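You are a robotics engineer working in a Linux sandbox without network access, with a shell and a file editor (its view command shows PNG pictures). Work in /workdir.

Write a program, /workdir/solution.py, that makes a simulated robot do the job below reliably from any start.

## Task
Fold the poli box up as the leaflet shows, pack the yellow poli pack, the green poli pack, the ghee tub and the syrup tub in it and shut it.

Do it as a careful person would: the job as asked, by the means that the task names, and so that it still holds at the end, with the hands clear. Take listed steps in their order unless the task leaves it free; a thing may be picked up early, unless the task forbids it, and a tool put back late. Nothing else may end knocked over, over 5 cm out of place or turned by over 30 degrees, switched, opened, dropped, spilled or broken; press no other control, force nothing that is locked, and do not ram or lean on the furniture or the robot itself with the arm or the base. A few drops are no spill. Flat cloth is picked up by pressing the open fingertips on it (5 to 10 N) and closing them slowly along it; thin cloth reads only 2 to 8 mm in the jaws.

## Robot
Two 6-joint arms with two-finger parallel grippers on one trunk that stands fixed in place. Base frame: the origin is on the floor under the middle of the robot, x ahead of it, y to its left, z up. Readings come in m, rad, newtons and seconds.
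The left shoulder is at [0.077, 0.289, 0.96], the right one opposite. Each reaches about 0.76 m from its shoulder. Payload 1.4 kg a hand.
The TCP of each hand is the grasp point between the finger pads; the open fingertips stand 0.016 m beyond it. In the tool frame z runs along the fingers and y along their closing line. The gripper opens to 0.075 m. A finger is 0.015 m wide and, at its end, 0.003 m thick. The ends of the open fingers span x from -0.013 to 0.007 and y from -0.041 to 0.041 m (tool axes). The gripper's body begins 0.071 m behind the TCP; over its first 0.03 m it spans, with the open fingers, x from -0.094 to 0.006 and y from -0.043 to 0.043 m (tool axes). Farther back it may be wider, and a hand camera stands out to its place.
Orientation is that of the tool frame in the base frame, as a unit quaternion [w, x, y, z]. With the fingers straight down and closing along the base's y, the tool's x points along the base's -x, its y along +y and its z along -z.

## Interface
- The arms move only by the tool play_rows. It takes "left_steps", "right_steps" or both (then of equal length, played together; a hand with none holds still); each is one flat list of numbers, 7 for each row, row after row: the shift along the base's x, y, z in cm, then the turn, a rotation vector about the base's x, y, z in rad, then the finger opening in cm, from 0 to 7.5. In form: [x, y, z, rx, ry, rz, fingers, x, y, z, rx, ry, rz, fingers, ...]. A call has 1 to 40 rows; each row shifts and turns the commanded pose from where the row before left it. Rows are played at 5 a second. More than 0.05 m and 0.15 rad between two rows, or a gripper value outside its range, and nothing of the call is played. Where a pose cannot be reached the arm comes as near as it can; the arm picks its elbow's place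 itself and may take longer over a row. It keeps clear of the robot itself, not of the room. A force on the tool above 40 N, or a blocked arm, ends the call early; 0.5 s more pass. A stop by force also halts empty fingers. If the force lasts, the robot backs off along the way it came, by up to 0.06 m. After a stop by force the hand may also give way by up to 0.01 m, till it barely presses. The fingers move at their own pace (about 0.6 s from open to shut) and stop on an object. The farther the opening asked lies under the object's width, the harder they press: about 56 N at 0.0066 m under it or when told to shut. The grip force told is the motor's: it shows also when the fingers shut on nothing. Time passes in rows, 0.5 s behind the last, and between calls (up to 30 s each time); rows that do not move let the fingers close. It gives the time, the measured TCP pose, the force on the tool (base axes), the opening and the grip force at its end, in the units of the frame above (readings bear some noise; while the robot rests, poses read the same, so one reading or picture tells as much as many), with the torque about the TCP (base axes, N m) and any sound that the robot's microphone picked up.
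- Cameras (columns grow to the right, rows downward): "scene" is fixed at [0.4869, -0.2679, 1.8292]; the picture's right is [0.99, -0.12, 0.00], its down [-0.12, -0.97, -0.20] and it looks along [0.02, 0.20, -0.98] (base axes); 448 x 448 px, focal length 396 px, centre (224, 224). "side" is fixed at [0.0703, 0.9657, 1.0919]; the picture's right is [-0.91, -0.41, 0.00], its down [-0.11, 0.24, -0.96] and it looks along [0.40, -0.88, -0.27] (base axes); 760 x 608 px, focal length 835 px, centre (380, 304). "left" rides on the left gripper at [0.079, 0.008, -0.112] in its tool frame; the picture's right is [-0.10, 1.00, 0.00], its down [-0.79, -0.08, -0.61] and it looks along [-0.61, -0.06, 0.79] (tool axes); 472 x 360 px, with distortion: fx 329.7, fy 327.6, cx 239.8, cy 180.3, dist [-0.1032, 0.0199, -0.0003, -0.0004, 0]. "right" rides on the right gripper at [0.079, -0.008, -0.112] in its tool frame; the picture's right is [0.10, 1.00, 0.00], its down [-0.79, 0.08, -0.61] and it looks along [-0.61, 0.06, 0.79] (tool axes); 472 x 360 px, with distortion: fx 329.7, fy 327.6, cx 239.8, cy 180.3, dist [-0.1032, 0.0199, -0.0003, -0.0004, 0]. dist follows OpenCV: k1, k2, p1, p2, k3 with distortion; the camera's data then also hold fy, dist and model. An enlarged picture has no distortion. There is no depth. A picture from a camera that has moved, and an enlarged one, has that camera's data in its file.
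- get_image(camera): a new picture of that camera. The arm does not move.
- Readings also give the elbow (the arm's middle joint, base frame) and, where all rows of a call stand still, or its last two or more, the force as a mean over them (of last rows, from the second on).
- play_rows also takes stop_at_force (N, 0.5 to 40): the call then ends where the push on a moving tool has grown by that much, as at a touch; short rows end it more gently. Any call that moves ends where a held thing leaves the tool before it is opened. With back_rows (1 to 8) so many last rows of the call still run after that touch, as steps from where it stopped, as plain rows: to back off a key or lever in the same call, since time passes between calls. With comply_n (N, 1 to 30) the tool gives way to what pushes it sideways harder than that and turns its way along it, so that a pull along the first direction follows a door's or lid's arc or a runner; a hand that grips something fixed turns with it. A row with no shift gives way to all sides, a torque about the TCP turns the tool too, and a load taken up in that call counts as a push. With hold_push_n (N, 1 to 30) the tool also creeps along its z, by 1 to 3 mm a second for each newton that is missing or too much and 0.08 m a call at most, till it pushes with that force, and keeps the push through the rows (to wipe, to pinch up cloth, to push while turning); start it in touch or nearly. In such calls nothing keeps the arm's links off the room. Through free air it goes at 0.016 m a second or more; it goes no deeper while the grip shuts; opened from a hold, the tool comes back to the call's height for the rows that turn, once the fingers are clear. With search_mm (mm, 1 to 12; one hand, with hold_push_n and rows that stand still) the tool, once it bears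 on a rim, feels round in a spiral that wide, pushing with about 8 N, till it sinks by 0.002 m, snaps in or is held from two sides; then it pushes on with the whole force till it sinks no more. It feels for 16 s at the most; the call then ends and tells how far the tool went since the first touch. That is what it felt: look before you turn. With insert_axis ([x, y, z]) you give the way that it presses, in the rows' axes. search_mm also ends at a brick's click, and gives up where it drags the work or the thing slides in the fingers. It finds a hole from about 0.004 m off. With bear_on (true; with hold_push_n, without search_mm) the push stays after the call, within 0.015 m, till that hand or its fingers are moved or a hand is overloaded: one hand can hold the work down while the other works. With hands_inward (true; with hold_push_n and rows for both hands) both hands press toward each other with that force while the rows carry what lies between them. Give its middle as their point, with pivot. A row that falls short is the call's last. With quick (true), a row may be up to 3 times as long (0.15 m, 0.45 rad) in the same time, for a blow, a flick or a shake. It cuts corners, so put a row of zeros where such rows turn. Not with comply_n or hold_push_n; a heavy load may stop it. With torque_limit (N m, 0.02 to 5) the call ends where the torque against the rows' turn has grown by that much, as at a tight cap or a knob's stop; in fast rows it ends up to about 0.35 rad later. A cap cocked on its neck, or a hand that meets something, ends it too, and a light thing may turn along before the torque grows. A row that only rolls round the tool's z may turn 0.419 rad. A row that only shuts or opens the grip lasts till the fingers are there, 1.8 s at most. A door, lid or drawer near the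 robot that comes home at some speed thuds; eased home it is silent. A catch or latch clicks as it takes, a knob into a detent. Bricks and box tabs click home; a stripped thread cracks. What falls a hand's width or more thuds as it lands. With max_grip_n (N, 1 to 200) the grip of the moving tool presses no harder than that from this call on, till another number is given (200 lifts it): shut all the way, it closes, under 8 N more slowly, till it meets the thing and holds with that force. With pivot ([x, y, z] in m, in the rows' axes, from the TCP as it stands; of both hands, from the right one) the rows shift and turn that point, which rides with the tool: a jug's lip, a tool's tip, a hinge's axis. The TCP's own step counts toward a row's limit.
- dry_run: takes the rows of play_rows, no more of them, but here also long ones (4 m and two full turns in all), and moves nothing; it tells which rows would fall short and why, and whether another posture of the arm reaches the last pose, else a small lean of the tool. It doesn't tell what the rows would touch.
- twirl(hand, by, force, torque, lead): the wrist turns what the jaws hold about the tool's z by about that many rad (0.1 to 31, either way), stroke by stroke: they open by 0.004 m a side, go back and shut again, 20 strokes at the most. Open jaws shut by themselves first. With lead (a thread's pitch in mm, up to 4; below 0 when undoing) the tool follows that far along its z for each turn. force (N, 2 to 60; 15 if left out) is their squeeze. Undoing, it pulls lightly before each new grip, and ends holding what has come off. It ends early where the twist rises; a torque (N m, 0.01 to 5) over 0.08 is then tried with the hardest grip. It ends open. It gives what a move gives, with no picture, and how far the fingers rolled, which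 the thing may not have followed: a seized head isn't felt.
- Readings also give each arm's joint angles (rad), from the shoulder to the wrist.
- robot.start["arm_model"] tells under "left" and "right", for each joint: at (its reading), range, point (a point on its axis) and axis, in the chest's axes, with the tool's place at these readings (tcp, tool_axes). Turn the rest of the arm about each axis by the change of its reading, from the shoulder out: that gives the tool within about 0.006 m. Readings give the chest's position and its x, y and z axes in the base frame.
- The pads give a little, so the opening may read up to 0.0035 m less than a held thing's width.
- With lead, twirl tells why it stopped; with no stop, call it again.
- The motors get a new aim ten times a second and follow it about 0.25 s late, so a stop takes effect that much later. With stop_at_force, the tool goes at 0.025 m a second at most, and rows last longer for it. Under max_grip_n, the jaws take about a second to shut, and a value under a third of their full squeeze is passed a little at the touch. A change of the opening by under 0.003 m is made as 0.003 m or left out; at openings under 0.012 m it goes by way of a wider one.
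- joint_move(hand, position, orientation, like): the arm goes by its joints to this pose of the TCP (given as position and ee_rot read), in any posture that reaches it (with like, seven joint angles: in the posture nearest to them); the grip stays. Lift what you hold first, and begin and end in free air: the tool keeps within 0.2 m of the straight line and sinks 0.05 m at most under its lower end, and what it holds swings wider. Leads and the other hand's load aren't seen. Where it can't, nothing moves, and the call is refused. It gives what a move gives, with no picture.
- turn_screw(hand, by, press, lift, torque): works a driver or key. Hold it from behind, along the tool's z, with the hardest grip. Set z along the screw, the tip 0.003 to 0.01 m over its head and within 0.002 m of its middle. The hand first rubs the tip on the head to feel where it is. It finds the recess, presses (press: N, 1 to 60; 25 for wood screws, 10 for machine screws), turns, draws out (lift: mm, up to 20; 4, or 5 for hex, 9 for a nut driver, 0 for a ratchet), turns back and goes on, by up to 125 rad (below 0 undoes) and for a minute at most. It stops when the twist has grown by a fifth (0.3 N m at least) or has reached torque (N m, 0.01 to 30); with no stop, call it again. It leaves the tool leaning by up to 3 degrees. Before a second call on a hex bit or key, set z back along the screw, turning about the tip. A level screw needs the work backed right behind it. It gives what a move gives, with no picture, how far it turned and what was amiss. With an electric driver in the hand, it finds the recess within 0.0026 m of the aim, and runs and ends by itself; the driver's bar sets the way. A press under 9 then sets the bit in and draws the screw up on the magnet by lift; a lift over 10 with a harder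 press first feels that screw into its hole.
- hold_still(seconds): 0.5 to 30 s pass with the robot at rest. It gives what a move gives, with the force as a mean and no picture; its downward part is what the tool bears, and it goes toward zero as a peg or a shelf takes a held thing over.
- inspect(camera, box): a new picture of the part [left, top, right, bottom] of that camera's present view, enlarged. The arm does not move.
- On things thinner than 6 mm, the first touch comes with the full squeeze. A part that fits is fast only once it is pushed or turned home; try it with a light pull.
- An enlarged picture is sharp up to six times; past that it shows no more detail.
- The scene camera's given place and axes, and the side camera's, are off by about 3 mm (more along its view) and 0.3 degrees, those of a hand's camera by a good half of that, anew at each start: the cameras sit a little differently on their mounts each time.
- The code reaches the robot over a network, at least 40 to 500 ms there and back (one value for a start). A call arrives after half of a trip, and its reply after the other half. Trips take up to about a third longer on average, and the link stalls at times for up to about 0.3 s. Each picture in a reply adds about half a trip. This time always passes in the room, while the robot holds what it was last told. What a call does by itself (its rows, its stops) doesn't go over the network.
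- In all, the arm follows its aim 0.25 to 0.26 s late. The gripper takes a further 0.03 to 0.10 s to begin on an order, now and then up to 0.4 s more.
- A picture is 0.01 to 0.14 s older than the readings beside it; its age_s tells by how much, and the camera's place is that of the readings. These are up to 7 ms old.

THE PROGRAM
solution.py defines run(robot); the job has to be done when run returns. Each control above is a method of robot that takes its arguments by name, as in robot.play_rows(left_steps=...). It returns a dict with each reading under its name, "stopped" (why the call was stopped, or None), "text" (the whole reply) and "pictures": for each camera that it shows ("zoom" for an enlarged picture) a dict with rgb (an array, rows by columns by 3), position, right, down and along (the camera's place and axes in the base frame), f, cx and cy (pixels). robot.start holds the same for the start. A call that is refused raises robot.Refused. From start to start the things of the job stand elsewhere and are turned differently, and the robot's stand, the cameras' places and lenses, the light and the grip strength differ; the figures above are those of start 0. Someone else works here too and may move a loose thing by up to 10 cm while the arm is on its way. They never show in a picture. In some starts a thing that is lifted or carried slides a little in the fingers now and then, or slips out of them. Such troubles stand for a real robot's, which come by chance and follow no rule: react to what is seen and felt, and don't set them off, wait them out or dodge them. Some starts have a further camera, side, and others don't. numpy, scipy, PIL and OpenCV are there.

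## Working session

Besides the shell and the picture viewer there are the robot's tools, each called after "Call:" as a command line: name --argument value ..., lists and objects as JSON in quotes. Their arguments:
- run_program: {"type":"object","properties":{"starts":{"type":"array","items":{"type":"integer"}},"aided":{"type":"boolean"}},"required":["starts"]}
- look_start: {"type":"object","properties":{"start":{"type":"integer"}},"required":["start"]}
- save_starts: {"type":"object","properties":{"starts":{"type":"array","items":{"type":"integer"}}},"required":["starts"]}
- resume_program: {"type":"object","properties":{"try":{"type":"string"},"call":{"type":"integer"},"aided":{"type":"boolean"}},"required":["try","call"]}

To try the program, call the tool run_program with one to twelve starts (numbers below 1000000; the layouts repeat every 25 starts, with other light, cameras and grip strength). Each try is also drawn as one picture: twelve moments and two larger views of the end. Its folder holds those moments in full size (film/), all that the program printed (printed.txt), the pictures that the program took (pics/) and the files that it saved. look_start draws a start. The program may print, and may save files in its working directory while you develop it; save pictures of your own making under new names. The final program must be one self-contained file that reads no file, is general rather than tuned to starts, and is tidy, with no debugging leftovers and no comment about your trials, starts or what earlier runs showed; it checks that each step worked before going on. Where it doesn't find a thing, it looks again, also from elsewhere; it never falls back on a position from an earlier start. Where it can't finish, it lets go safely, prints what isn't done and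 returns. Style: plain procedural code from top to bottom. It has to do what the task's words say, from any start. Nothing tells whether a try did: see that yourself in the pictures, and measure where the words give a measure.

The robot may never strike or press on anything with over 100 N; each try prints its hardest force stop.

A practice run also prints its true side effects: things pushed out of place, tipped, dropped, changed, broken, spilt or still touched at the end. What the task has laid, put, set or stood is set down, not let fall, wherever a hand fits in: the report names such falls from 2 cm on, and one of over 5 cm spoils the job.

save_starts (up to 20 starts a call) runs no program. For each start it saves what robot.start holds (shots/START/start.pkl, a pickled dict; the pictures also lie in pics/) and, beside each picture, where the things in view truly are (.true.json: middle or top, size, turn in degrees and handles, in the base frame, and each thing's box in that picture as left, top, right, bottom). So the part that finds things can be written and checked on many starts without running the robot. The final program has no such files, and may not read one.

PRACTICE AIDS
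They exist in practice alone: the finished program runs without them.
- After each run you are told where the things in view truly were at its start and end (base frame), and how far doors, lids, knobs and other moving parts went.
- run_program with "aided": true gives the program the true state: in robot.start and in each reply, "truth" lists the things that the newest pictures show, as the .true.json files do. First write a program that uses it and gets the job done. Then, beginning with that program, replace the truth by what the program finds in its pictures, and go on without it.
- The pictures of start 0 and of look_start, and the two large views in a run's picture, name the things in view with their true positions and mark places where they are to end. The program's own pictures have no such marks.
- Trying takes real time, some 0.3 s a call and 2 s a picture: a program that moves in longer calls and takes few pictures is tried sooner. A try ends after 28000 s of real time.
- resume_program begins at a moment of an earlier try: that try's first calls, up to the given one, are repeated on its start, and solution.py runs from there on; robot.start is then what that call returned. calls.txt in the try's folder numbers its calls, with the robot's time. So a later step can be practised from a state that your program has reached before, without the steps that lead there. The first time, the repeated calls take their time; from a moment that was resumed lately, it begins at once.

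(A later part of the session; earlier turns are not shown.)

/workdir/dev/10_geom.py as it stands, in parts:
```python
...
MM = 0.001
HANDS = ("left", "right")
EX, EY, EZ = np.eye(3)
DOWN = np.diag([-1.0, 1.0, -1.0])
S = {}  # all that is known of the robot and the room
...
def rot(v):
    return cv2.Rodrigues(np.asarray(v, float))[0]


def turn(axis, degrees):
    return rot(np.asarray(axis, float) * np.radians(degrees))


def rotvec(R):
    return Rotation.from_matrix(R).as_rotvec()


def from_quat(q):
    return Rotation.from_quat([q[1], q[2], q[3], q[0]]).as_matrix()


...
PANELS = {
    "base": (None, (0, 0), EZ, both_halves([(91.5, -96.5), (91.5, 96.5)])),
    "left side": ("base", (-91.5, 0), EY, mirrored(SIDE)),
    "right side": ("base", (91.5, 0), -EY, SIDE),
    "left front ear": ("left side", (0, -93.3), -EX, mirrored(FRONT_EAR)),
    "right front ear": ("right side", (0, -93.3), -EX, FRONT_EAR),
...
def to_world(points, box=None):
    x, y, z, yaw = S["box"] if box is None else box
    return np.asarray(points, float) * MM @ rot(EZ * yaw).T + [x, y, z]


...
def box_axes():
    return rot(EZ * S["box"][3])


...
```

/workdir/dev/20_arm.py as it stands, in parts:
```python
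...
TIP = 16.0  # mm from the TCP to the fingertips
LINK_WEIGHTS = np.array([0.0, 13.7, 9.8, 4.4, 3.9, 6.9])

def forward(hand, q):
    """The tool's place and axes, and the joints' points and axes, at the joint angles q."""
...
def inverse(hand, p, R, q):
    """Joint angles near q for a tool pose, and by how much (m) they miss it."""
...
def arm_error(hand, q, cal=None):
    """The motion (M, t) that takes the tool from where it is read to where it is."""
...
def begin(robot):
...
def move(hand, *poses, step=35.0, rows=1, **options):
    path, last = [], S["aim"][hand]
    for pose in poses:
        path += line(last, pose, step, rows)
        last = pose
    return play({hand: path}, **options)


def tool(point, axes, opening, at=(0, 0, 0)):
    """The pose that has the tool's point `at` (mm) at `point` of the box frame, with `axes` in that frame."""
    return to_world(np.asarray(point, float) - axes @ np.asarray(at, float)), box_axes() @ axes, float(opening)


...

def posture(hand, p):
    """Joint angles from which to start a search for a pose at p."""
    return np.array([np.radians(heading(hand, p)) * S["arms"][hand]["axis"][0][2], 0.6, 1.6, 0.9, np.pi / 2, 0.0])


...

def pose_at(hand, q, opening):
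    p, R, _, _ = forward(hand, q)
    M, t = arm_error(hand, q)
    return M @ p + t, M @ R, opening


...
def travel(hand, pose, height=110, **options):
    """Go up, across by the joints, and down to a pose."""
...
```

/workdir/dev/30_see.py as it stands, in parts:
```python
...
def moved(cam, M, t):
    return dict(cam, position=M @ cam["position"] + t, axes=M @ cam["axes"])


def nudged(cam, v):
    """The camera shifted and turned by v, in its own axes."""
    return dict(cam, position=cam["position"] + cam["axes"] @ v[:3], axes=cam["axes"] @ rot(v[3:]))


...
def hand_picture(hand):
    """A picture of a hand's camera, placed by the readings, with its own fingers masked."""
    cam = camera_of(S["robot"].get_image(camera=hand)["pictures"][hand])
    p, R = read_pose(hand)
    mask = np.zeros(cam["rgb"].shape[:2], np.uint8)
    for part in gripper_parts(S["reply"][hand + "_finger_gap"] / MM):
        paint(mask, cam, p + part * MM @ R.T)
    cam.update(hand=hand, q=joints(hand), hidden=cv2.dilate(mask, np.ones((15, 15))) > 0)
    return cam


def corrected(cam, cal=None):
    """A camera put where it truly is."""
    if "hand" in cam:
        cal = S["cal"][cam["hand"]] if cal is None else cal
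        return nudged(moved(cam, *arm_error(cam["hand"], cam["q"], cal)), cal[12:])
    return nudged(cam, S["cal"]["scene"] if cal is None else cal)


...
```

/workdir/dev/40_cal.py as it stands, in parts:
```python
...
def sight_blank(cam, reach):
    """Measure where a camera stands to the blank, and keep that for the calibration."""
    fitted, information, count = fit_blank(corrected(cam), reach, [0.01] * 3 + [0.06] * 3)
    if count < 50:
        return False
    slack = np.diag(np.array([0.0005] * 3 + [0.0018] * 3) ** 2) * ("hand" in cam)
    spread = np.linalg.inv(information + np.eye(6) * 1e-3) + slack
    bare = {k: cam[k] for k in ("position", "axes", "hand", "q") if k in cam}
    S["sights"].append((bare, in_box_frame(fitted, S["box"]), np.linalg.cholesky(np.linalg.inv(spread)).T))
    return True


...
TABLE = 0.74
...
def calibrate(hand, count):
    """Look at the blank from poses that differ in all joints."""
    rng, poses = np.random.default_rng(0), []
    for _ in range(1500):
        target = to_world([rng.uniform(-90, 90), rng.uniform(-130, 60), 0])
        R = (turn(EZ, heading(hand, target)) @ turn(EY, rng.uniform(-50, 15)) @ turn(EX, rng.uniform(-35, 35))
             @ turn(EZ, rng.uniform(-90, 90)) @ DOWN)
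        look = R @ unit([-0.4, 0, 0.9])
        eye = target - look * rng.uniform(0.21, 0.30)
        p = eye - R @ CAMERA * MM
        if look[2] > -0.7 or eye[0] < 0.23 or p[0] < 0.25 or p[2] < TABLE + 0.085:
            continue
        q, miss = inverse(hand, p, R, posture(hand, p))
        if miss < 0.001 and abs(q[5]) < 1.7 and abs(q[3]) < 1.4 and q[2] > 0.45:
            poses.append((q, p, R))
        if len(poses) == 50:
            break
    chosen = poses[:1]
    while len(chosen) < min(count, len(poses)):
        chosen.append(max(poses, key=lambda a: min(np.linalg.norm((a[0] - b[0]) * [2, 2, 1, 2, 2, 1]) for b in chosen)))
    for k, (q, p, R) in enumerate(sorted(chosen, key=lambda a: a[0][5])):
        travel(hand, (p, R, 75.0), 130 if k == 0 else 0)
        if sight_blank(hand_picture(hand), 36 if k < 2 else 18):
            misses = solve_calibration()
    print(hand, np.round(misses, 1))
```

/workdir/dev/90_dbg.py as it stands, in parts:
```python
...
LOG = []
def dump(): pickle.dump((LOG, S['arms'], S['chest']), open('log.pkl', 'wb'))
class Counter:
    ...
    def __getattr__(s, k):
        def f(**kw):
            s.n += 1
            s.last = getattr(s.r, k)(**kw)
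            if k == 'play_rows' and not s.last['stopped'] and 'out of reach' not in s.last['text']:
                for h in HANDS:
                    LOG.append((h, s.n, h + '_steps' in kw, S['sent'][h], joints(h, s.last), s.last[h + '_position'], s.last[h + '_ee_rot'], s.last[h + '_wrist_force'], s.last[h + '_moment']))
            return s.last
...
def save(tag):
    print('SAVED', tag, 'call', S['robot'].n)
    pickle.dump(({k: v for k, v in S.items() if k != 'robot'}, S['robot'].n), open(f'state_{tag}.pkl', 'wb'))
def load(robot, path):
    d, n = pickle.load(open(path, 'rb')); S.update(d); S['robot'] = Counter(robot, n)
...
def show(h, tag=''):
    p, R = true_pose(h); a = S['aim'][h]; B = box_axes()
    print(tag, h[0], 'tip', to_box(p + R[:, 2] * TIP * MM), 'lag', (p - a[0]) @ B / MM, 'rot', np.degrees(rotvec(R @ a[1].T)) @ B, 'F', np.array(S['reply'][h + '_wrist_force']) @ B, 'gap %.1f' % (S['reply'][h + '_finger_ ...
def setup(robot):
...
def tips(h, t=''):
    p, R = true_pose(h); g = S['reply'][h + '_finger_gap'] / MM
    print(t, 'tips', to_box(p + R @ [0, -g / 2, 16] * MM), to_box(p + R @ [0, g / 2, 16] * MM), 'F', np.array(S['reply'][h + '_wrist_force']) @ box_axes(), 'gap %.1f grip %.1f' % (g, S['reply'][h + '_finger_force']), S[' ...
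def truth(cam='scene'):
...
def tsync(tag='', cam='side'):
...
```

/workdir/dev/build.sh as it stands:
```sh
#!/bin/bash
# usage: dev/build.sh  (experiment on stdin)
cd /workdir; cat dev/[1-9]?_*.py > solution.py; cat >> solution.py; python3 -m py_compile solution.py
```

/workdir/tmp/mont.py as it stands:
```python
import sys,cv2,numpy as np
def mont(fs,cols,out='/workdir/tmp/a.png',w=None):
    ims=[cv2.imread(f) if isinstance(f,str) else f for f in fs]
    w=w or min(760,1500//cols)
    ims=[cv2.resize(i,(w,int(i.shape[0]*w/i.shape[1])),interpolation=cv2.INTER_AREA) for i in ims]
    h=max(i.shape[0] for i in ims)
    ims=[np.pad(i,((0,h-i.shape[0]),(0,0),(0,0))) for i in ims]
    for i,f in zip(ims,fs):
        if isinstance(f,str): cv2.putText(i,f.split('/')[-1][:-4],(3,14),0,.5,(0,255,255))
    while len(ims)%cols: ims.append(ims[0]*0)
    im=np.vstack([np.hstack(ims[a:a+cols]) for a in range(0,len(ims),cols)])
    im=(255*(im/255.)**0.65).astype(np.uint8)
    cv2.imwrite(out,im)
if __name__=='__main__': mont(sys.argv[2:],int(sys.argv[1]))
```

View /workdir/tmp/a.png

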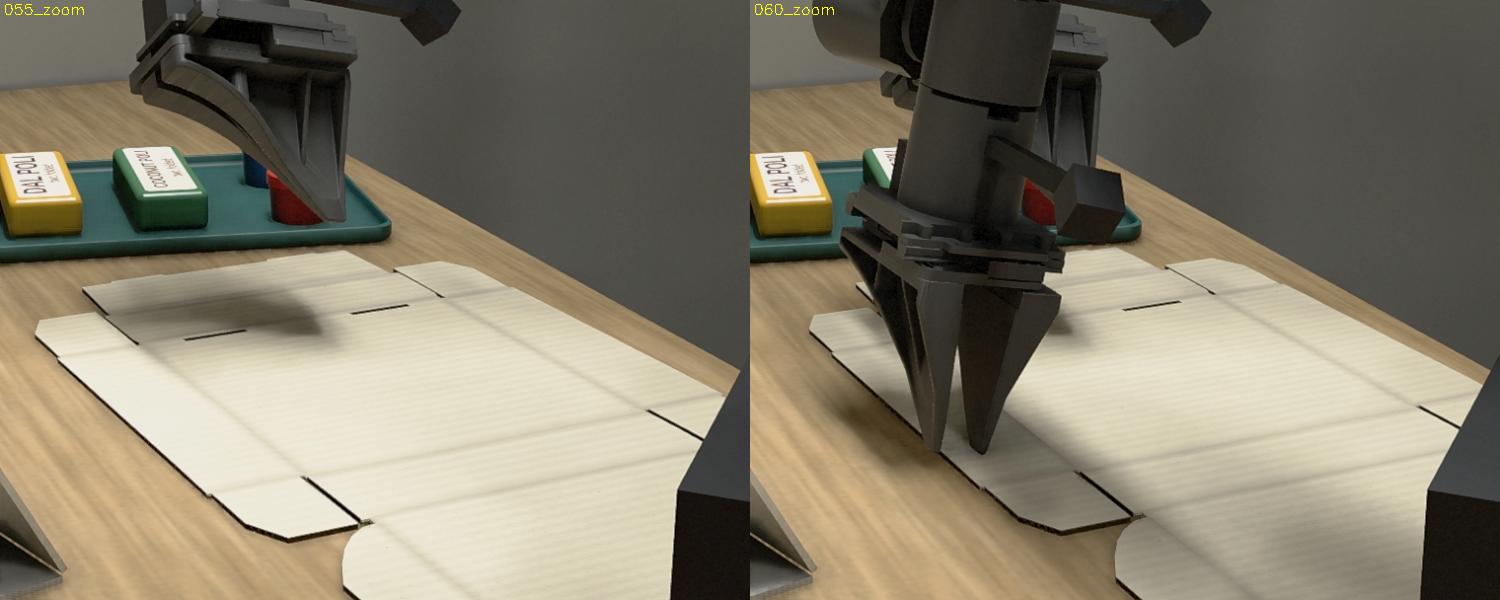

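```bash
cd /workdir; python3 - <<'E'
import pickle,numpy as np
np.set_printoptions(precision=4,suppress=True,linewidth=200)
for i in (0,13):
  s=pickle.load(open(f'shots/{i}/start.pkl','rb'))
  print(s['chest position'],s['chest axes'])
  for h in ('left','right'):
    m=s['arm_model'][h]
    print(h,m['tcp'],m['tool_axes'])
    if i==0:
      for j in range(7): print(m['at'][j],m['range'][j],m['point'][j],m['axis'][j])
E
cat > tmp/t_k.py <<'E'
import pickle,sys
for f in ('10_geom','20_arm'): exec(open(f'dev/{f}.py').read())
np.set_printoptions(precision=3,suppress=True,linewidth=200)
rows={'left':[],'right':[]}
for f in sys.argv[1:]:
    L,S['arms'],S['chest']=pickle.load(open(f,'rb'))
    for h,n,mv,sent,q,p,r,F,M in L:
        qc,miss=inverse(h,*sent,q); p0,R0,pts,ax=forward(h,q)
        tau=-(np.cross(ax,p0-pts)@np.array(F)+ax@np.array(M))
        if mv: print(h[0],n,np.degrees(qc-q),tau)
E
python3 tmp/t_k.py runs/018_start0/log.pkl
```

```text
[-0.0001, 0.0001, 0.9601] [[1.0, 0.0, 0.0], [0.0, 1.0, 0.0], [0.0, 0.0, 1.0]]
left [0.3197, 0.1003, -0.0084] [[-1.0, -0.0011, -0.0012], [-0.0011, 1.0, 0.005], [0.0012, 0.005, -1.0]]
0.58381 [-2.58309, 3.01942] [0.06, 0.3, -0.0409] [0.0, 0.0, -1.0]
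0.3564 [-1.53589, 2.05949] [0.0767, 0.289, 0.0] [0.5512, 0.8344, 0.0]
0.0 [0.0, 0.0] [0.0767, 0.289, 0.0] [0.0, 0.0, 0.0]
1.51582 [0.03491, 3.05433] [0.1535, 0.2382, 0.2474] [0.5512, 0.8344, 0.0]
1.27095 [-1.53589, 1.53589] [0.3636, 0.0994, 0.2319] [0.5512, 0.8344, 0.0]
1.57568 [0.03491, 3.10669] [0.3965, 0.0777, 0.1579] [0.8344, -0.5512, -0.0018]
0.58503 [-2.05949, 2.05949] [0.3635, 0.0997, 0.1226] [-0.0012, -0.005, 1.0]
right [0.2851, -0.1726, 0.0556] [[-1.0, -0.0012, 0.002], [-0.0011, 1.0, 0.0071], [-0.002, 0.0071, -1.0]]
0.43808 [-2.58309, 3.01942] [0.06, -0.3, -0.0409] [0.0, 0.0, 1.0]
0.1042 [-1.53589, 2.05949] [0.0781, -0.2915, 0.0] [-0.4242, 0.9056, 0.0]
0.0 [0.0, 0.0] [0.0781, -0.2915, 0.0] [0.0, 0.0, 0.0]
1.57446 [0.03491, 3.05433] [0.103, -0.2798, 0.2626] [-0.4242, 0.9056, 0.0]
1.46171 [-1.53589, 1.53589] [0.3294, -0.1738, 0.2958] [-0.4242, 0.9056, 0.0]
1.56347 [0.03491, 3.10669] [0.3653, -0.157, 0.2219] [-0.9056, -0.4242, -0.0012]
0.43703 [-2.05949, 2.05949] [0.3294, -0.1735, 0.1865] [-0.002, 0.0071, -1.0]
[-0.0, 0.0, 0.9599] [[1.0, 0.0, 0.0], [0.0, 1.0, 0.0], [0.0, 0.0, 1.0]]
left [0.289, 0.1673, 0.0619] [[-1.0, -0.0009, 0.0021], [-0.0009, 1.0, -0.0058], [-0.0021, -0.0058, -1.0]]
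right [0.261, -0.0746, 0.0193] [[-1.0, -0.0021, 0.0071], [-0.0021, 0.9999, 0.0108], [-0.0071, 0.0108, -0.9999]]
l 38 [ 0.106  0.324  0.043  0.116  0.208 -0.104] [-0.029  0.734  0.398 -0.037 -0.008  0.008]
l 39 [ 0.659  0.691  1.339 -1.46  -1.699  0.805] [ 0.555  1.673  1.452  0.354 -0.406  0.177]
l 46 [-0.849 -1.225 -1.393  0.02   3.141 -0.794] [-0.421  0.206  1.73   1.365  0.191  0.043]
l 48 [-0.352 -0.315 -0.917 -0.3    3.469 -0.319] [-0.2    2.06   1.507  0.281 -0.147  0.013]
l 56 [-0.251 -2.049 -1.938  2.819  1.575 -0.332] [ 0.383 -0.148 -0.121 -0.009 -0.219 -0.005]
l 58 [-0.294 -0.891 -0.894  1.727  2.04  -0.084] [-0.012  1.288 -0.317 -0.947 -0.17  -0.071]
l 59 [ 0.203  0.478  0.445 -0.138  0.22  -0.094] [ 0.689  3.934  2.47   0.027 -0.541  0.035]
l 66 [-1.572 -1.948 -2.771  1.368  5.736 -0.908] [-0.458 -0.766 -1.621 -0.968  0.141 -0.139]
l 76 [-0.231  0.009 -0.495  0.088 -0.09  -0.397] [ 0.177 -0.152 -1.097 -0.833 -0.026 -0.068]
```

```bash
cd /workdir; cat > /tmp/p.py <<'E'
s=open('dev/20_arm.py').read()
a=s.index('def posture(hand, p):'); b=s.index('def pose_at(')
s=s[:a]+'''def solve_joints(hand, p, R):
    """Joint angles for many tool poses at once, the arm's inner points, and the room (rad) left to the joints' ends."""
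    arm = S["arms"][hand]
    foot = S["chest"] + arm["point"][0] * [1, 1, 0]
    z = R[..., 2]
    wrist = p - HAND_LENGTH * z
    h = (wrist - foot) * [1, 1, 0]
    h /= np.linalg.norm(h, axis=-1, keepdims=True)
    a = np.cross(EZ, h)
    pitch = np.arctan2((z * h).sum(-1), z[..., 2]) % (2 * np.pi)
    d = np.sin(pitch)[..., None] * h + np.cos(pitch)[..., None] * EZ
    shoulder, knuckle = foot + 0.02 * h, wrist - WRIST_LENGTH * d
    v = knuckle - shoulder
    span = np.linalg.norm(v, axis=-1)
    lean = np.arctan2((v * h).sum(-1), v[..., 2]) - np.arccos(
        np.clip((span ** 2 + UPPER_ARM ** 2 - FOREARM ** 2) / (2 * span * UPPER_ARM), -1, 1))
    bend = np.arccos(np.clip((span ** 2 - UPPER_ARM ** 2 - FOREARM ** 2) / (2 * UPPER_ARM * FOREARM), -1, 1))
    elbow = shoulder + UPPER_ARM * (np.sin(lean)[..., None] * h + np.cos(lean)[..., None] * EZ)
    n, side = np.cross(d, a), arm["axis"][0][2]
    roll = np.arctan2(-(R[..., 1] * n).sum(-1), -(R[..., 0] * n).sum(-1))
    q = np.stack([side * np.arctan2(h[..., 1], h[..., 0]), lean, bend + ELBOW_OFFSET, pitch - lean - bend - ELBOW_OFFSET,
                  np.pi / 2 - side * np.arcsin(np.clip((z * a).sum(-1), -1, 1)), side * roll], -1)
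    room = np.minimum(q - arm["range"][:, 0], arm["range"][:, 1] - q).min(-1)
    return q, (shoulder, elbow, knuckle, wrist), np.minimum(room, (UPPER_ARM + FOREARM - span) * 5)


def joints_for(hand, pose, q=None):
    """Joint angles for a true pose, and the room that they leave; below 0 if out of reach."""
    q = solve_joints(hand, *pose[:2])[0]
    M, t = arm_error(hand, q)
    q, _, room = solve_joints(hand, M.T @ (pose[0] - t), M.T @ pose[1])
    return q, room


'''+s[b:]
s=s.replace("LINK_WEIGHTS =","UPPER_ARM, FOREARM, WRIST_LENGTH, HAND_LENGTH, ELBOW_OFFSET = 0.264, 0.2523, 0.074, 0.1663, 0.24\nLINK_WEIGHTS =")
open('dev/20_arm.py','w').write(s)
s=open('dev/40_cal.py').read()
s=s.replace("""        q, miss = inverse(hand, p, R, posture(hand, p))
        if miss < 0.001 and""","""        q, _, room = solve_joints(hand, p, R)
        if room > 0.05 and""")
open('dev/40_cal.py','w').write(s)
E
python3 /tmp/p.py; cat > tmp/env.py <<'E'
import pickle,sys,glob,json,time,os
os.chdir('/workdir'); sys.path.insert(0,'tmp')
for f in sorted(glob.glob('dev/[1-9]?_*.py')): exec(compile(open(f).read(),f,'exec'))
class Fake:
    def __init__(s,i): s.start=pickle.load(open(f'shots/{i}/start.pkl','rb'))
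def things(i): return json.load(open(glob.glob(f'shots/{i}/pics/*scene.true.json')[0]))['things']
def true_box(i):
    b=[t for t in things(i) if t['name']=='poli box'][0]; return np.array([*b['centre'][:2],.74,np.radians(b['yaw'])])
E
python3 - <<'E'
exec(open('/workdir/tmp/env.py').read())
begin(Fake(0)); np.set_printoptions(precision=3)
rng=np.random.default_rng(1)
for h in HANDS:
    for k in range(3):
        q=np.array([.3,.6,1.5,.8,1.57,0])+rng.uniform(-.6,.6,6)
        p,R,_,_=forward(h,q); print(q, solve_joints(h,p,R)[0]-q)
E
```

```text
[ 0.314  1.141  1.073  1.338  1.344 -0.092] [-0.009 -0.197  0.323 -0.123  0.004  0.193]
[0.693 0.491 1.56  0.233 1.874 0.046] [ 0.005 -0.062  0.233 -0.17   0.003 -0.095]
[ 0.096  0.946  1.264  0.744  1.131 -0.116] [-0.011 -0.134  0.302 -0.163 -0.002  0.244]
[-0.056  0.315  1.8    0.536  1.552  0.577] [ 0.07  -0.092  0.191 -0.099  0.033 -1.215]
[0.854 0.87  1.549 0.532 1.163 0.564] [ 0.053 -0.123  0.232 -0.131  0.011 -1.185]
[0.319 0.139 1.648 1.132 1.706 0.501] [ 0.073 -0.135  0.189 -0.044  0.016 -1.073]
```

```bash
cd /workdir; python3 - <<'E'
s=open('dev/20_arm.py').read()
s=s.replace("wrist = p - HAND_LENGTH * z","wrist = p + R @ WRIST")
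s=s.replace("UPPER_ARM, FOREARM, WRIST_LENGTH, HAND_LENGTH, ELBOW_OFFSET = 0.264, 0.2523, 0.074, 0.1663, 0.24","UPPER_ARM, FOREARM, WRIST_LENGTH, ELBOW_OFFSET = 0.264, 0.2523, 0.074, 0.24\nWRIST = np.array([-0.044, 0.0, -0.1663])  # where the last two axes meet, in the tool frame")
s=s.replace("side * roll]","-roll]")
open('dev/20_arm.py','w').write(s)
E
python3 - <<'E'
exec(open('/workdir/tmp/env.py').read())
begin(Fake(0)); np.set_printoptions(precision=3)
rng=np.random.default_rng(1)
for h in HANDS:
    for k in range(3):
        q=np.array([.3,.6,1.5,.8,1.57,0])+rng.uniform(-.6,.6,6)
        p,R,_,_=forward(h,q); print(q, solve_joints(h,p,R)[0]-q)
E
```

```text
[ 0.314  1.141  1.073  1.338  1.344 -0.092] [ 0.    -0.     0.     0.    -0.     0.184]
[0.693 0.491 1.56  0.233 1.874 0.046] [-0.    -0.     0.001  0.    -0.    -0.091]
[ 0.096  0.946  1.264  0.744  1.131 -0.116] [ 0.    -0.     0.001 -0.    -0.     0.233]
[-0.056  0.315  1.8    0.536  1.552  0.577] [ 0. -0.  0.  0.  0.  0.]
[0.854 0.87  1.549 0.532 1.163 0.564] [ 0.    -0.     0.001 -0.     0.     0.   ]
[0.319 0.139 1.648 1.132 1.706 0.501] [ 0. -0.  0. -0.  0.  0.]
```

```bash
cd /workdir; sed -i 's/, -roll\], -1)/, -side * roll], -1)/' dev/20_arm.py; cat >> dev/90_dbg.py <<'E'
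def check(h, poses, tag=''):
    r = [joints_for(h, p)[1] for p in poses]
    if min(r) < 0.02: print('ROOM', tag, h, np.round(r, 2).tolist())
E
cat > /tmp/e.py <<'E'
def run(robot):
    load(robot,'/workdir/runs/010_start0/state_cal.pkl')
    h='left'; tsync()
    d=18; L=48.1
    def P(tilt,z,g,gap):
        B=turn(EY,-tilt)@turn(EZ,-90)@DOWN
        return tool((91.5-d,30,z),B,g,(0,-gap/2,16))
    def gap_at(t):
        t=np.radians(t); return d*np.cos(t)+np.sqrt(L**2-(d*np.sin(t))**2)
    for grip,t0,press in ((12,-5,-25),(20,-5,-35),(20,-2,-35),(30,-3,-45)):
        travel(h,P(t0,12,75,75),60)
        move(h,P(t0,press,75,75),step=8); tips(h,'press')
        move(h,P(t0,press,0,66),rows=6,max_grip_n=grip); tips(h,'squeeze')
        for a in (5,15,25,35):
            move(h,P(a,press,0,gap_at(a)),step=2); tips(h,a); r=tsync()
            if r.get('right side',0)<a/2: break
        g=S['reply'][h+'_finger_gap']/MM
        move(h,P(a,press,75,75),rows=3,max_grip_n=200); move(h,P(a/2,50,75,75)); r=tsync('rest')
        if r.get('right side',0)>5: break
    save('s'); dump()
E
dev/build.sh < /tmp/e.py; python3 - <<'E'
exec(open('/workdir/tmp/env.py').read())
load(None,'/workdir/runs/010_start0/state_cal.pkl')
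for t in (-35,0,35,45): print(joints_for('left',tool((73,30,0),turn(EY,-t)@turn(EZ,-90)@DOWN,0,(0,-33,16))))
E
```

```text
Traceback (most recent call last):
  File "<stdin>", line 2, in <module>
  File "dev/90_dbg.py", line 21, in load
    d, n = pickle.load(open(path, 'rb')); S.update(d); S['robot'] = Counter(robot, n)
                                                                    ~~~~~~~^^^^^^^^^^
  File "dev/90_dbg.py", line 7, in __init__
    def __init__(s, r, n=0): s.r = r; s.n = n; s.start = r.start; s.Refused = r.Refused
                                                         ^^^^^^^
AttributeError: 'NoneType' object has no attribute 'start'
```

Call:
resume_program --try "010_start0" --call 30 --aided true

```text
start 0: the program ran to its end; ended at 192 s after 27 calls; force stops 0; side effects: none; picture: runs/019_start0/film.png
truly, at the start (base frame, m): poli box middle [0.373, 0.09, 0.741], turned 49.0 degrees; poli pack middle [0.678, -0.099, 0.757], turned -55.0 degrees; poli box inside top [0.372, 0.091, 0.743], turned 49.0 degrees; poli pack middle [0.612, -0.145, 0.757], turned -55.0 degrees; ghee tub middle [0.516, -0.156, 0.759], turned -55.0 degrees; syrup tub middle [0.568, -0.23, 0.759], turned -55.0 degrees; poli box back wall middle [0.282, 0.17, 0.741], turned to -0.0 degrees (shut 90.0, open 0.0); poli box left side middle [0.297, 0.003, 0.741], turned to 0.0 degrees (shut 90.0, open 0.0); poli box left back ear middle [0.207, 0.082, 0.741], turned to 0.0 degrees (shut 90.0, open 0.0); poli box right side middle [0.449, 0.178, 0.741], turned to 0.0 degrees (shut 90.0, open 0.0); poli box right back ear middle [0.358, 0.256, 0.741], turned to 0.0 degrees (shut 90.0, open 0.0); poli box front wall middle [0.464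, 0.011, 0.741], turned to -0.0 degrees (shut 90.0, open 0.0); poli box left front ear middle [0.39, -0.077, 0.741], turned to -0.0 degrees (shut 90.0, open 0.0); poli box lid middle [0.195, 0.245, 0.741], turned to 0.0 degrees (shut 90.0, open 0.0); poli box wall top middle [0.485, -0.007, 0.741], turned to -0.0 degrees (shut 90.0, open 0.0); poli box left lid wing middle [0.123, 0.168, 0.741], turned to 0.0 degrees (shut 90.0, open 0.0)
truly, at the end (base frame, m): poli box middle [0.379, 0.094, 0.742], turned 49.0 degrees; poli pack middle [0.678, -0.099, 0.757], turned -55.0 degrees; poli box inside top [0.378, 0.095, 0.743], turned 49.0 degrees; poli pack middle [0.612, -0.145, 0.757], turned -55.0 degrees; ghee tub middle [0.516, -0.156, 0.759], turned -55.0 degrees; syrup tub middle [0.568, -0.23, 0.759], turned -55.0 degrees; poli box right side middle [0.454, 0.18, 0.75], turned to 20.2 degrees (shut 90.0, open 0.0); poli box right back ear middle [0.363, 0.259, 0.75], turned to 0.1 degrees (shut 90.0, open 0.0); poli box back wall middle [0.288, 0.173, 0.742], turned to -0.0 degrees (shut 90.0, open 0.0); poli box right front ear middle [0.546, 0.099, 0.75], turned to 0.2 degrees (shut 90.0, open 0.0); poli box front wall middle [0.47, 0.014, 0.742], turned to 0.2 degrees (shut 90.0, open 0.0); poli box wall top middle [0.49, -0.004, 0.742], turned to -0.0 degrees (shut 90.0, open 0.0); poli box right lid wing middle [0.268, 0.331, 0.742], turned to 0.2 degrees (shut 90.0, open 0.0); poli box left side middle [0.303, 0.007, 0.741], turned to -0.0 degrees (shut 90.0, open 0.0); poli box inner wall middle [0.511, -0.021, 0.742], turned to -0.0 degrees (shut 90.0, open 0.0); poli box lid middle [0.201, 0.249, 0.741], turned to 0.0 degrees (shut 90.0, open 0.0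)
truly, parts that move: poli box back wall turns from 90 (shut) to 0 (open) degrees: -0 at the start, -0 to 0.2 on the way, -0 at the end; poli box left side turns from 90 (shut) to 0 (open) degrees: 0 at the start, 0 to 0 on the way, -0 at the end; poli box left back ear turns from 90 (shut) to 0 (open) degrees: 0 at the start, 0 to 0 on the way, 0 at the end; poli box right side turns from 90 (shut) to 0 (open) degrees: 0 at the start, 0 to 46.6 on the way, 20.2 at the end; poli box right back ear turns from 90 (shut) to 0 (open) degrees: 0 at the start, 0 to 0.1 on the way, 0.1 at the end; poli box front wall turns from 90 (shut) to 0 (open) degrees: -0 at the start, -0 to 0.2 on the way, 0.2 at the end; poli box left front ear turns from 90 (shut) to 0 (open) degrees: -0 at the start, -0 to -0 on the way, -0 at the end; poli box lid turns from 90 (shut) to 0 (open) degrees: 0 at the start, -0.1 to 0 on the way, 0 at the end
 #31  
press tips [76.2 29.2  3.7] [150.7  29.6  -1.9] F [-2.3  3.3 14.1] gap 74.8 grip 0.1 
squeeze tips [94.4 27.4  1.3] [140.3  27.5  -1.4] F [ 2.4  0.5 12.9] gap 45.9 grip 7.1 
5 tips [96.1 26.8  2.5] [138.3  26.9   7.2] F [ 2.9  0.4 11.5] gap 42.5 grip 14.9 
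 #36 RS=10 ('moved', [2.0, 1.0, 0.0], 'tilt', 0)
15 tips [94.1 28.4  3.3] [134.8  28.3  15.6] F [ 0.6  4.8 12.1] gap 42.5 grip 14.1 
 #38 RS=20 
25 tips [104.2  26.    3.9] [116.3  25.9  10.2] F [0.6 2.2 8.5] gap 13.6 grip 0.1 
 #40 RS=3 ('moved', [6.0, 5.0, 0.0], 'tilt', 0)
rest #43 RS=4 ('moved', [-4.0, -5.0, 0.0], 'tilt', 0)
press tips [75.1 27.3  2.8] [149.1  27.6  -2.2] F [-5.3  4.2 16.7] gap 74.1 grip 0.0 
squeeze tips [96.5 25.9  1. ] [140.9  26.   -1.7] F [ 2.1  1.3 16.2] gap 44.5 grip 16.5 
5 tips [96.2 25.9  1.5] [140.4  26.1   6.5] F [ 2.5 -2.4 16.5] gap 44.5 grip 16.4 
 #48 RS=14 ('moved', [3.0, 3.0, 0.0], 'tilt', 0)
15 tips [92.2 26.2  2. ] [134.6  26.3  14.4] F [-0.2  0.9 16.7] gap 44.2 grip 15.8 
 #50 RS=24 
25 tips [93.2 26.4  3.2] [131.3  26.5  23.5] F [-2.4 -0.5 16.9] gap 43.2 grip 16.4 
 #52 RS=36 
35 tips [92.3 26.2  3.8] [125.7  26.2  30.5] F [-1.3  2.5 14.7] gap 42.8 grip 16.4 
 #54 RS=47 
rest #57 RS=20 
SAVED s call 57
```

```bash
cd /workdir; sed -i 's/s.start = r.start; s.Refused = r.Refused/s.start = getattr(r, "start", None); s.Refused = getattr(r, "Refused", None)/' dev/90_dbg.py; sed -i 's/tau=-(np.cross/tau=-(np.cross/; s/precision=3/precision=2/' tmp/t_k.py; python3 tmp/t_k.py runs/019_start0/log.pkl;  python3 tmp/mont.py 4 $(ls runs/019_start0/pics/*.png | sed -n '6,9p')
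```

```text
l 32 [ 0.27  0.14  0.24 -0.15 -0.26 -0.04] [ 0.11 -0.11 -1.12 -1.05 -0.05 -0.15]
l 33 [ 0.04  3.76  0.82 -4.27 -0.72 -0.32] [-0.25  4.58  1.08 -1.35 -0.33 -0.14]
l 34 [ 0.6   3.03  1.91 -4.26 -1.48  0.46] [ 0.89  4.65  2.17 -0.64 -0.34  0.1 ]
l 35 [ 0.75  2.85  2.02 -4.33 -1.3   0.68] [ 1.05  4.04  1.99 -0.48 -0.43  0.18]
l 37 [ 0.48  2.99  1.46 -3.94 -1.71  0.59] [ 0.96  3.29  0.24 -1.5  -0.5   0.19]
l 39 [ 0.03  1.88  0.96 -1.92 -2.28  0.81] [ 0.53  2.54  0.58 -0.68 -0.85  0.21]
l 41 [ 0.27  2.59  1.35 -2.02 -6.35  1.58] [ 0.25  3.71  2.01 -0.04 -0.88  0.27]
l 42 [-0.25 -0.09 -0.2  -0.24 -0.42  0.15] [-0.43  0.04  1.27  1.17  0.17 -0.05]
l 44 [-0.12  0.36  0.36 -0.31 -0.25  0.08] [ 0.06 -0.16 -0.85 -0.74 -0.06 -0.1 ]
l 45 [-0.41  4.56  1.67 -6.19 -1.11 -0.61] [-1.18  5.18  0.79 -1.98 -0.09 -0.27]
l 46 [ 0.71  4.06  2.66 -5.8  -1.47  0.51] [ 0.99  5.82  2.48 -0.94 -0.2   0.03]
l 47 [ 0.71  3.91  2.57 -5.91 -1.43  0.58] [ 0.53  6.52  3.92  0.04 -0.23  0.13]
l 49 [ 0.42  3.79  2.44 -6.08 -1.47  0.28] [ 0.18  5.71  2.43 -0.81 -0.35  0.07]
l 51 [ 0.1   3.67  1.99 -5.54 -2.93  0.12] [-0.61  5.97  2.84 -0.43 -0.48 -0.06]
l 53 [ 0.02  3.22  2.05 -5.47 -3.75  0.03] [ 0.17  4.72  1.44 -0.83 -0.96  0.07]
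l 55 [-0.02  3.36  1.96 -4.81 -6.11  1.72] [-0.07  4.21  1.19 -0.89 -1.16  0.31]
l 56 [-0.04 -0.1   0.17 -0.21 -0.12  0.04] [-0.07 -0.48 -0.49 -0.14  0.09 -0.09]
```

View /workdir/tmp/a.png

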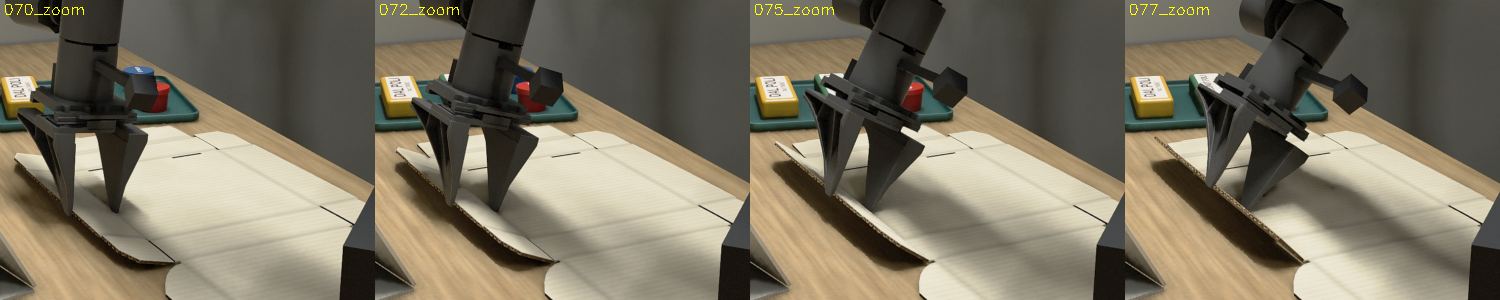

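```bash
cd /workdir
cp dev/20_arm.py tmp/20_arm_old.py; cat > dev/20_arm.py <<'E'

# ---------------------------------------------------------------- the arms
# A pose is (place of the TCP, tool axes, opening in mm, force and moment that the tool exerts), all as they truly are.

JOINTS = [0, 1, 3, 4, 5, 6]
TIP = 16.0  # mm from the TCP to the fingertips
UPPER_ARM, FOREARM, WRIST_LENGTH, ELBOW_OFFSET = 0.264, 0.2523, 0.074, 0.24
WRIST = np.array([-0.044, 0.0, -0.1663])  # where the last two axes meet, in the tool frame
LINK_WEIGHTS = np.array([0.0, 13.7, 9.8, 4.4, 3.9, 6.9])
STIFFNESS = np.array([80.0, 80.0, 80.0, 10.0, 10.0, 10.0])
FRICTION = np.radians(0.22)  # how far a joint trails its command
NO_LOAD = np.zeros(6)
# joint offsets, joint flex per N m, shift and turn of the camera on its mount
ARM_GUESS = np.r_[np.zeros(6), np.radians([0, 0.07, 0.3, 0.7, 0.65, 0]), np.zeros(6)]
ARM_DOUBT = np.r_[np.radians([1, 1.5, 1.5, 2, 2, 3]), np.radians([1e-3, 0.04, 0.12, 0.35, 0.3, 1e-3]),
                  [0.0015] * 3, [0.003] * 3]


def forward(hand, q):
    """The tool's place and axes, and the joints' points and axes, at the joint angles q."""
    foot, side = S["feet"][hand]
    h = np.array([np.cos(q[0]), np.sin(side * q[0]), 0.0])
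    a = np.array([-h[1], h[0], 0.0])
    upper, fore, d = (np.sin(t) * h + np.cos(t) * EZ for t in (q[1], q[1] + q[2] - ELBOW_OFFSET, q[1:4].sum()))
    n = np.cos(q[1:4].sum()) * -h + np.sin(q[1:4].sum()) * EZ
    z = np.sin(q[4]) * d + side * np.cos(q[4]) * a
    y = np.sin(q[4]) * a - side * np.cos(q[4]) * d
    c, s = np.cos(q[5]), np.sin(side * q[5])
    R = np.array([-c * n + s * y, c * y + s * n, z]).T
    points = foot + np.cumsum([0 * h, 0.02 * h, UPPER_ARM * upper, FOREARM * fore, WRIST_LENGTH * d, 0 * h], 0)
    return points[5] - R @ WRIST, R, points, np.array([side * EZ, a, a, a, -side * n, -side * z])


def inverse(hand, p, R):
    """Joint angles for one or many tool poses, the arm's inner points, and the room (rad) left to the joints' ends."""
    foot, side = S["feet"][hand]
    z = R[..., 2]
    wrist = p + R @ WRIST
    h = (wrist - foot) * [1, 1, 0]
    h /= np.linalg.norm(h, axis=-1, keepdims=True)
    a = np.cross(EZ, h)
    pitch = np.arctan2((z * h).sum(-1), z[..., 2]) % (2 * np.pi)
    d = np.sin(pitch)[..., None] * h + np.cos(pitch)[..., None] * EZ
    shoulder, knuckle = foot + 0.02 * h, wrist - WRIST_LENGTH * d
    v = knuckle - shoulder
    span = np.linalg.norm(v, axis=-1)
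    lean = np.arctan2((v * h).sum(-1), v[..., 2]) - np.arccos(
        np.clip((span ** 2 + UPPER_ARM ** 2 - FOREARM ** 2) / (2 * span * UPPER_ARM), -1, 1))
    bend = np.arccos(np.clip((span ** 2 - UPPER_ARM ** 2 - FOREARM ** 2) / (2 * UPPER_ARM * FOREARM), -1, 1))
    elbow = shoulder + UPPER_ARM * (np.sin(lean)[..., None] * h + np.cos(lean)[..., None] * EZ)
    n = np.cross(d, a)
    roll = np.arctan2((R[..., 1] * n).sum(-1), -(R[..., 0] * n).sum(-1))
    q = np.stack([side * np.arctan2(h[..., 1], h[..., 0]), lean, bend + ELBOW_OFFSET, pitch - lean - bend - ELBOW_OFFSET,
                  np.pi / 2 - side * np.arcsin(np.clip((z * a).sum(-1), -1, 1)), side * roll], -1)
    room = np.minimum(q - S["ranges"][hand][:, 0], S["ranges"][hand][:, 1] - q).min(-1)
    return q, (shoulder, elbow, knuckle, wrist), np.minimum(room, (UPPER_ARM + FOREARM - span) * 8)


def jacobian(hand, q):
    p, _, points, axes = forward(hand, q)
    return np.c_[np.cross(axes, p - points), axes]


def joint_errors(hand, q, load=NO_LOAD, cal=None):
    """By how much the joints truly stand beyond their readings."""
    cal = S["cal"][hand] if cal is None else cal
    p, R, points, axes = forward(hand, q)
    centres = np.vstack([(points[:4] + points[1:5]) / 2, points[5] + np.outer([0.035, 0.065], R[:, 2])])
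    moments = np.cumsum((centres * LINK_WEIGHTS[:, None])[::-1], 0)[::-1]
    weights = np.cumsum(LINK_WEIGHTS[::-1])[::-1]
    torques = (np.cross(moments - points * weights[:, None], -EZ) * axes).sum(1)
    return cal[:6] + cal[6:12] * (torques - np.c_[np.cross(axes, p - points), axes] @ load)


def joints(hand, reply=None):
    return np.array((reply or S["reply"])[hand + "_joint angles"])[JOINTS]


def read_pose(hand):
    return np.array(S["reply"][hand + "_position"]), from_quat(S["reply"][hand + "_ee_rot"])


def gap(hand):
    return S["reply"][hand + "_finger_gap"] / MM


def felt(hand):
    """The force and moment that the tool exerts, from how far the joints stay behind their commands."""
    q = joints(hand)
    J = jacobian(hand, q)
    torques = STIFFNESS * (inverse(hand, *S["sent"][hand])[0] - q - S["lead"][hand])
    scale = np.diag([1, 1, 1, 0.05, 0.05, 0.05]) * 20
    A = J @ scale / (STIFFNESS * FRICTION)[:, None]
    return scale @ np.linalg.solve(A.T @ A + np.eye(6), A.T @ (torques / (STIFFNESS * FRICTION)))


def true_pose(hand):
    q = joints(hand)
    return (*forward(hand, q + joint_errors(hand, q, felt(hand)))[:2], gap(hand), NO_LOAD)


def rebase(hand):
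    """Take up the robot's own view that the hand is commanded to where it stands."""
    S["sent"][hand], S["lead"][hand] = read_pose(hand), np.zeros(6)
    S["aim"][hand] = true_pose(hand)


def begin(robot):
    start = robot.start
    S.update(robot=robot, reply=start, feet={}, ranges={}, cal={}, aim={}, sent={}, lead={})
    for hand in HANDS:
        model = start["arm_model"][hand]
        S["feet"][hand] = np.add(start["chest position"], [*model["point"][0][:2], 0]), model["axis"][0][2]
        S["ranges"][hand] = np.array(model["range"])[JOINTS]
        S["cal"][hand] = ARM_GUESS.copy()
        rebase(hand)


def between(a, b, s):
    """The pose at the fraction s of the way from a to b."""
    return a[0] + (b[0] - a[0]) * s, rot(rotvec(b[1] @ a[1].T) * s) @ a[1], a[2] + (b[2] - a[2]) * s, a[3] + (b[3] - a[3]) * s


def line(a, b, step=35.0, rows=1):
    """Rows from pose a to pose b, at most step mm apart."""
    angle = np.linalg.norm(rotvec(b[1] @ a[1].T))
    n = int(np.ceil(max(rows, np.linalg.norm(b[0] - a[0]) / (step * MM), angle / min(0.12, step * 0.012),
                        np.linalg.norm(b[3][:3] - a[3][:3]) / 4)))
    return [between(a, b, (k + 1) / n) for k in range(n)]


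def play(paths, **options):
    """Move the hands through poses, one a row. Gives the reason if the move was cut short."""
    count = max(len(path) for path in paths.values())
    for first in range(0, count, 40):
        steps = {}
        for hand, path in paths.items():
            (p0, R0), flat = S["sent"][hand], []
            q = inverse(hand, *S["aim"][hand][:2])[0]
            for k in range(first, min(first + 40, count)):
                p, R, opening, load = S["aim"][hand] = path[min(k, len(path) - 1)]
                before, q = q, inverse(hand, p, R)[0]
                S["lead"][hand] = np.clip(S["lead"][hand] + 2 * (q - before), -FRICTION, FRICTION)
                command = q - joint_errors(hand, q, load) + jacobian(hand, q) @ load / STIFFNESS + S["lead"][hand]
                command = np.clip(command, S["ranges"][hand][:, 0] + [0, 0, 0.3, 0, 0, 0], S["ranges"][hand][:, 1])
                p, R = forward(hand, command)[:2]
                shift, spin = p - p0, rotvec(R @ R0.T)
                shift *= min(1.0, 0.049 / (np.linalg.norm(shift) + 1e-9))
                spin *= min(1.0, 0.148 / (np.linalg.norm(spin) + 1e-9))
                flat += [*(shift * 100), *spin, np.clip(opening / 10, 0, 7.5)]
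                p0, R0 = p0 + shift, rot(spin) @ R0
            S["sent"][hand] = p0, R0
            steps[hand + "_steps"] = [float(v) for v in flat]
        S["reply"] = S["robot"].play_rows(**steps, **options)
        text = S["reply"]["text"]
        short = [hand for hand in paths if S["reply"]["stopped"] or hand + " hand out of reach" in text]
        for hand in short:
            opening = S["aim"][hand][2]
            rebase(hand)
            S["aim"][hand] = (*S["aim"][hand][:2], opening, NO_LOAD)
        if short:
            print("short:", [l[-150:] for l in text.splitlines() if "reach" in l or "stopped" in l])
            return S["reply"]["stopped"] or "out of reach"
    return None


def move(hand, *poses, step=35.0, rows=1, **options):
    path, last = [], S["aim"][hand]
    for pose in poses:
        path += line(last, pose, step, rows)
        last = pose
    return play({hand: path}, **options)


def tool(point, axes, opening, at=(0, 0, TIP), force=(0, 0, 0), moment=(0, 0, 0)):
    """The pose that has the tool's point `at` (mm) at `point` and exerts a force there; all else in the box frame."""
    B, arm = box_axes(), axes @ np.asarray(at, float)
    load = np.r_[B @ force, B @ (np.cross(arm * MM, force) + moment)]
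    return to_world(np.asarray(point, float) - arm), B @ axes, float(opening), load


def heading(hand, p):
    v = p - S["feet"][hand][0]
    return np.degrees(np.arctan2(v[1], v[0]))


def pose_at(hand, q, opening):
    return (*forward(hand, q)[:2], opening, NO_LOAD)


def swing(hand, q0, q1, opening):
    """Rows that turn the joints evenly from q0 to q1."""
    way = np.linalg.norm(forward(hand, q0)[0] - forward(hand, q1)[0])
    n = int(np.ceil(max(way / 0.03, np.abs(q1 - q0).sum() / 0.16, np.abs(q1 - q0).max() / 0.1, 1)))
    return [pose_at(hand, q0 + (q1 - q0) * (k + 1) / n, opening) for k in range(n)]


def raised(pose, height):
    return pose[0] + EZ * max(0.0, TABLE + height * MM - pose[0][2]), pose[1], pose[2], NO_LOAD


def travel(hand, pose, height=110, **options):
    """Go up, across by the joints, and down to a pose."""
    start = S["aim"][hand]
    q0, q1 = (np.clip(inverse(hand, *raised(a, height)[:2])[0], *S["ranges"][hand].T) for a in (start, pose))
    if inverse(hand, *pose[:2])[2] < 0:
        print("unreachable", hand, inverse(hand, *pose[:2])[::2])
    path = line(start, pose_at(hand, q0, start[2])) + swing(hand, q0, q1, pose[2])
    return play({hand: path + line(path[-1], pose, 25)}, **options)


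def park(hand):
    """Lift the hand and put it out of the way."""
    travel(hand, pose_at(hand, np.array([-0.35, 0.1, 1.55, 1.3, np.pi / 2, 0.0]), S["aim"][hand][2]), 160)
E
python3 - <<'E'
s=open('dev/30_see.py').read()
s=s.replace("""        return nudged(moved(cam, *arm_error(cam["hand"], cam["q"], cal)), cal[12:])""",
"""        p0, R0 = cam["tool"]
        p1, R1 = forward(cam["hand"], cam["q"] + joint_errors(cam["hand"], cam["q"], cal=cal))[:2]
        return nudged(moved(cam, R1 @ R0.T, p1 - R1 @ R0.T @ p0), cal[12:])""")
s=s.replace("cam.update(hand=hand, q=joints(hand),","cam.update(hand=hand, q=joints(hand), tool=(p, R),").replace('S["reply"][hand + "_finger_gap"] / MM','gap(hand)')
open('dev/30_see.py','w').write(s)
s=open('dev/40_cal.py').read()
s=s.replace('("position", "axes", "hand", "q")','("position", "axes", "hand", "q", "tool")').replace("solve_joints","inverse").replace("(p, R, 75.0)","(p, R, 75.0, NO_LOAD)")
open('dev/40_cal.py','w').write(s)
s=open('dev/90_dbg.py').read()
s=s.replace("p, R = true_pose(h)","p, R = true_pose(h)[:2]").replace("np.array(S['reply'][h + '_wrist_force']) @ box_axes()","felt(h)[:3] @ box_axes()").replace("np.array(S['reply'][h + '_wrist_force']) @ B","felt(h)[:3] @ B")
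s=s.replace("(LOG, S['arms'], S['chest'])","LOG").replace("S['sent'][h], joints","S['sent'][h], S['lead'][h], S['aim'][h], joints").replace("joints_for(h, p)[1]","inverse(h, *p[:2])[2]")
open('dev/90_dbg.py','w').write(s)
E
python3 - <<'E'
exec(open('/workdir/tmp/env.py').read())
begin(Fake(0)); np.set_printoptions(precision=2)
L,arms,_=pickle.load(open('runs/019_start0/log.pkl','rb'))
L2,_,_=pickle.load(open('runs/018_start0/log.pkl','rb'))
for h,n,mv,sent,q,p,r,F,M in (L+L2)[::5]:
    p1,R1,_,_=forward(h,q); print(h[0],(p1-p)*1000,np.degrees(rotvec(R1@from_quat(r).T)),np.abs(inverse(h,p1,R1)[0]-q).max().round(6))
for h in HANDS:
    q=np.array([.3,.6,1.5,.8,1.2,.5]); p0,R0,_,_=forward(h,q)
    print(np.abs(np.array([np.r_[forward(h,q+e*1e-5)[0]-p0,rotvec(forward(h,q+e*1e-5)[1]@R0.T)]/1e-5 for e in np.eye(6)])-jacobian(h,q)).max(1))
E
```

```text
l [-0.07  0.73 -0.05] [0.02 0.01 0.11] 0.0
r [ 0.   -0.02 -0.09] [ 0.06 -0.01  0.05] 0.0
l [ 0.41  0.   -0.1 ] [-0.07 -0.01  0.06] 0.0
r [ 0.19 -0.16  0.01] [ 0.04 -0.01  0.05] 0.0
l [0.73 0.02 0.42] [ 0.07 -0.16  0.05] 0.0
r [-0.03  0.01  0.22] [ 0.   -0.06  0.05] 0.0
l [-0.16  0.25  0.25] [ 0.09 -0.01  0.04] 0.0
r [-0.46  0.03 -0.28] [-0.01  0.05 -0.01] 0.0
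l [-0.09  0.09  0.06] [-0.08 -0.    0.06] 0.0
r [-0.07 -0.08 -0.11] [ 0.01  0.05 -0.  ] 0.0
l [0.39 0.23 0.02] [ 0.01 -0.14  0.07] 0.0
[0.   0.   0.   0.   0.   1.81]
[0.   0.   0.   0.   0.   1.81]
```

```bash
cd /workdir; sed -i 's/-side \* n, -side \* z\]/-side * n, side * z]/' dev/20_arm.py
cat > dev/50_fold.py <<'E'

# ---------------------------------------------------------------- folding

def crease_tool(name, along, flip, lean=0.0):
    """Gives a function for poses over a panel's crease, placed by the inner fingertip."""
    _, point, axis, _ = PANELS[name]
    out = np.cross(EZ, axis)
    upright = turn(out, lean) @ np.array([np.cross(flip * out, -EZ), flip * out, -EZ]).T
    origin = np.array([*point, 0.0]) + np.abs(axis) * along

    def pose(inset, height, tilt, width, opening, press=0.0, spread=0.0):
        moment = -axis * spread * width * MM
        return tool(origin - out * inset + EZ * height, turn(axis, tilt) @ upright, opening, (0, -flip * width / 2, TIP),
                    -EZ * (press + spread), moment)
    return pose
E
cat > /tmp/e.py <<'E'
def run(robot):
    setup(robot)
    h='left'; tsync()
    P=crease_tool('right side',20,1); L=48.1; d=20
    def width(theta): return np.hypot(d+L*np.cos(np.radians(theta)),L*np.sin(np.radians(theta)))
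    def stroke(rest,first):
        t0=-2.3 if first else 0
        travel(h,P(d,12,t0,75,75),70); tips(h,'above')
        move(h,P(d,3,t0,75,75),P(d,3,t0,75,75,22,3*first),step=4); tips(h,'press')
        w=min(75,d+L*np.cos(np.radians(rest)))
        move(h,P(d,3,t0,w,0,22,3*first),rows=5,max_grip_n=18); tips(h,'squeeze')
        for a in (12,24,36):
            move(h,P(d,3,a,gap(h)-3,0,22),step=3); tips(h,a); r=tsync()
        move(h,P(d,3,a,gap(h),0,22),rows=3); tips(h,'end'); r=tsync(); g=gap(h)
        move(h,P(d,3,a,g,g,22),P(d,3,0,75,75,15),rows=4,max_grip_n=200); move(h,P(d,70,0,75,75)); r=tsync('rest')
        return r.get('right side',0)
    rest=0
    for k in range(4):
        rest=stroke(rest,k==0)
        if rest>60 or rest<5: break
    save('s'); dump()
E
dev/build.sh < /tmp/e.py
```

```text
(no output)
```

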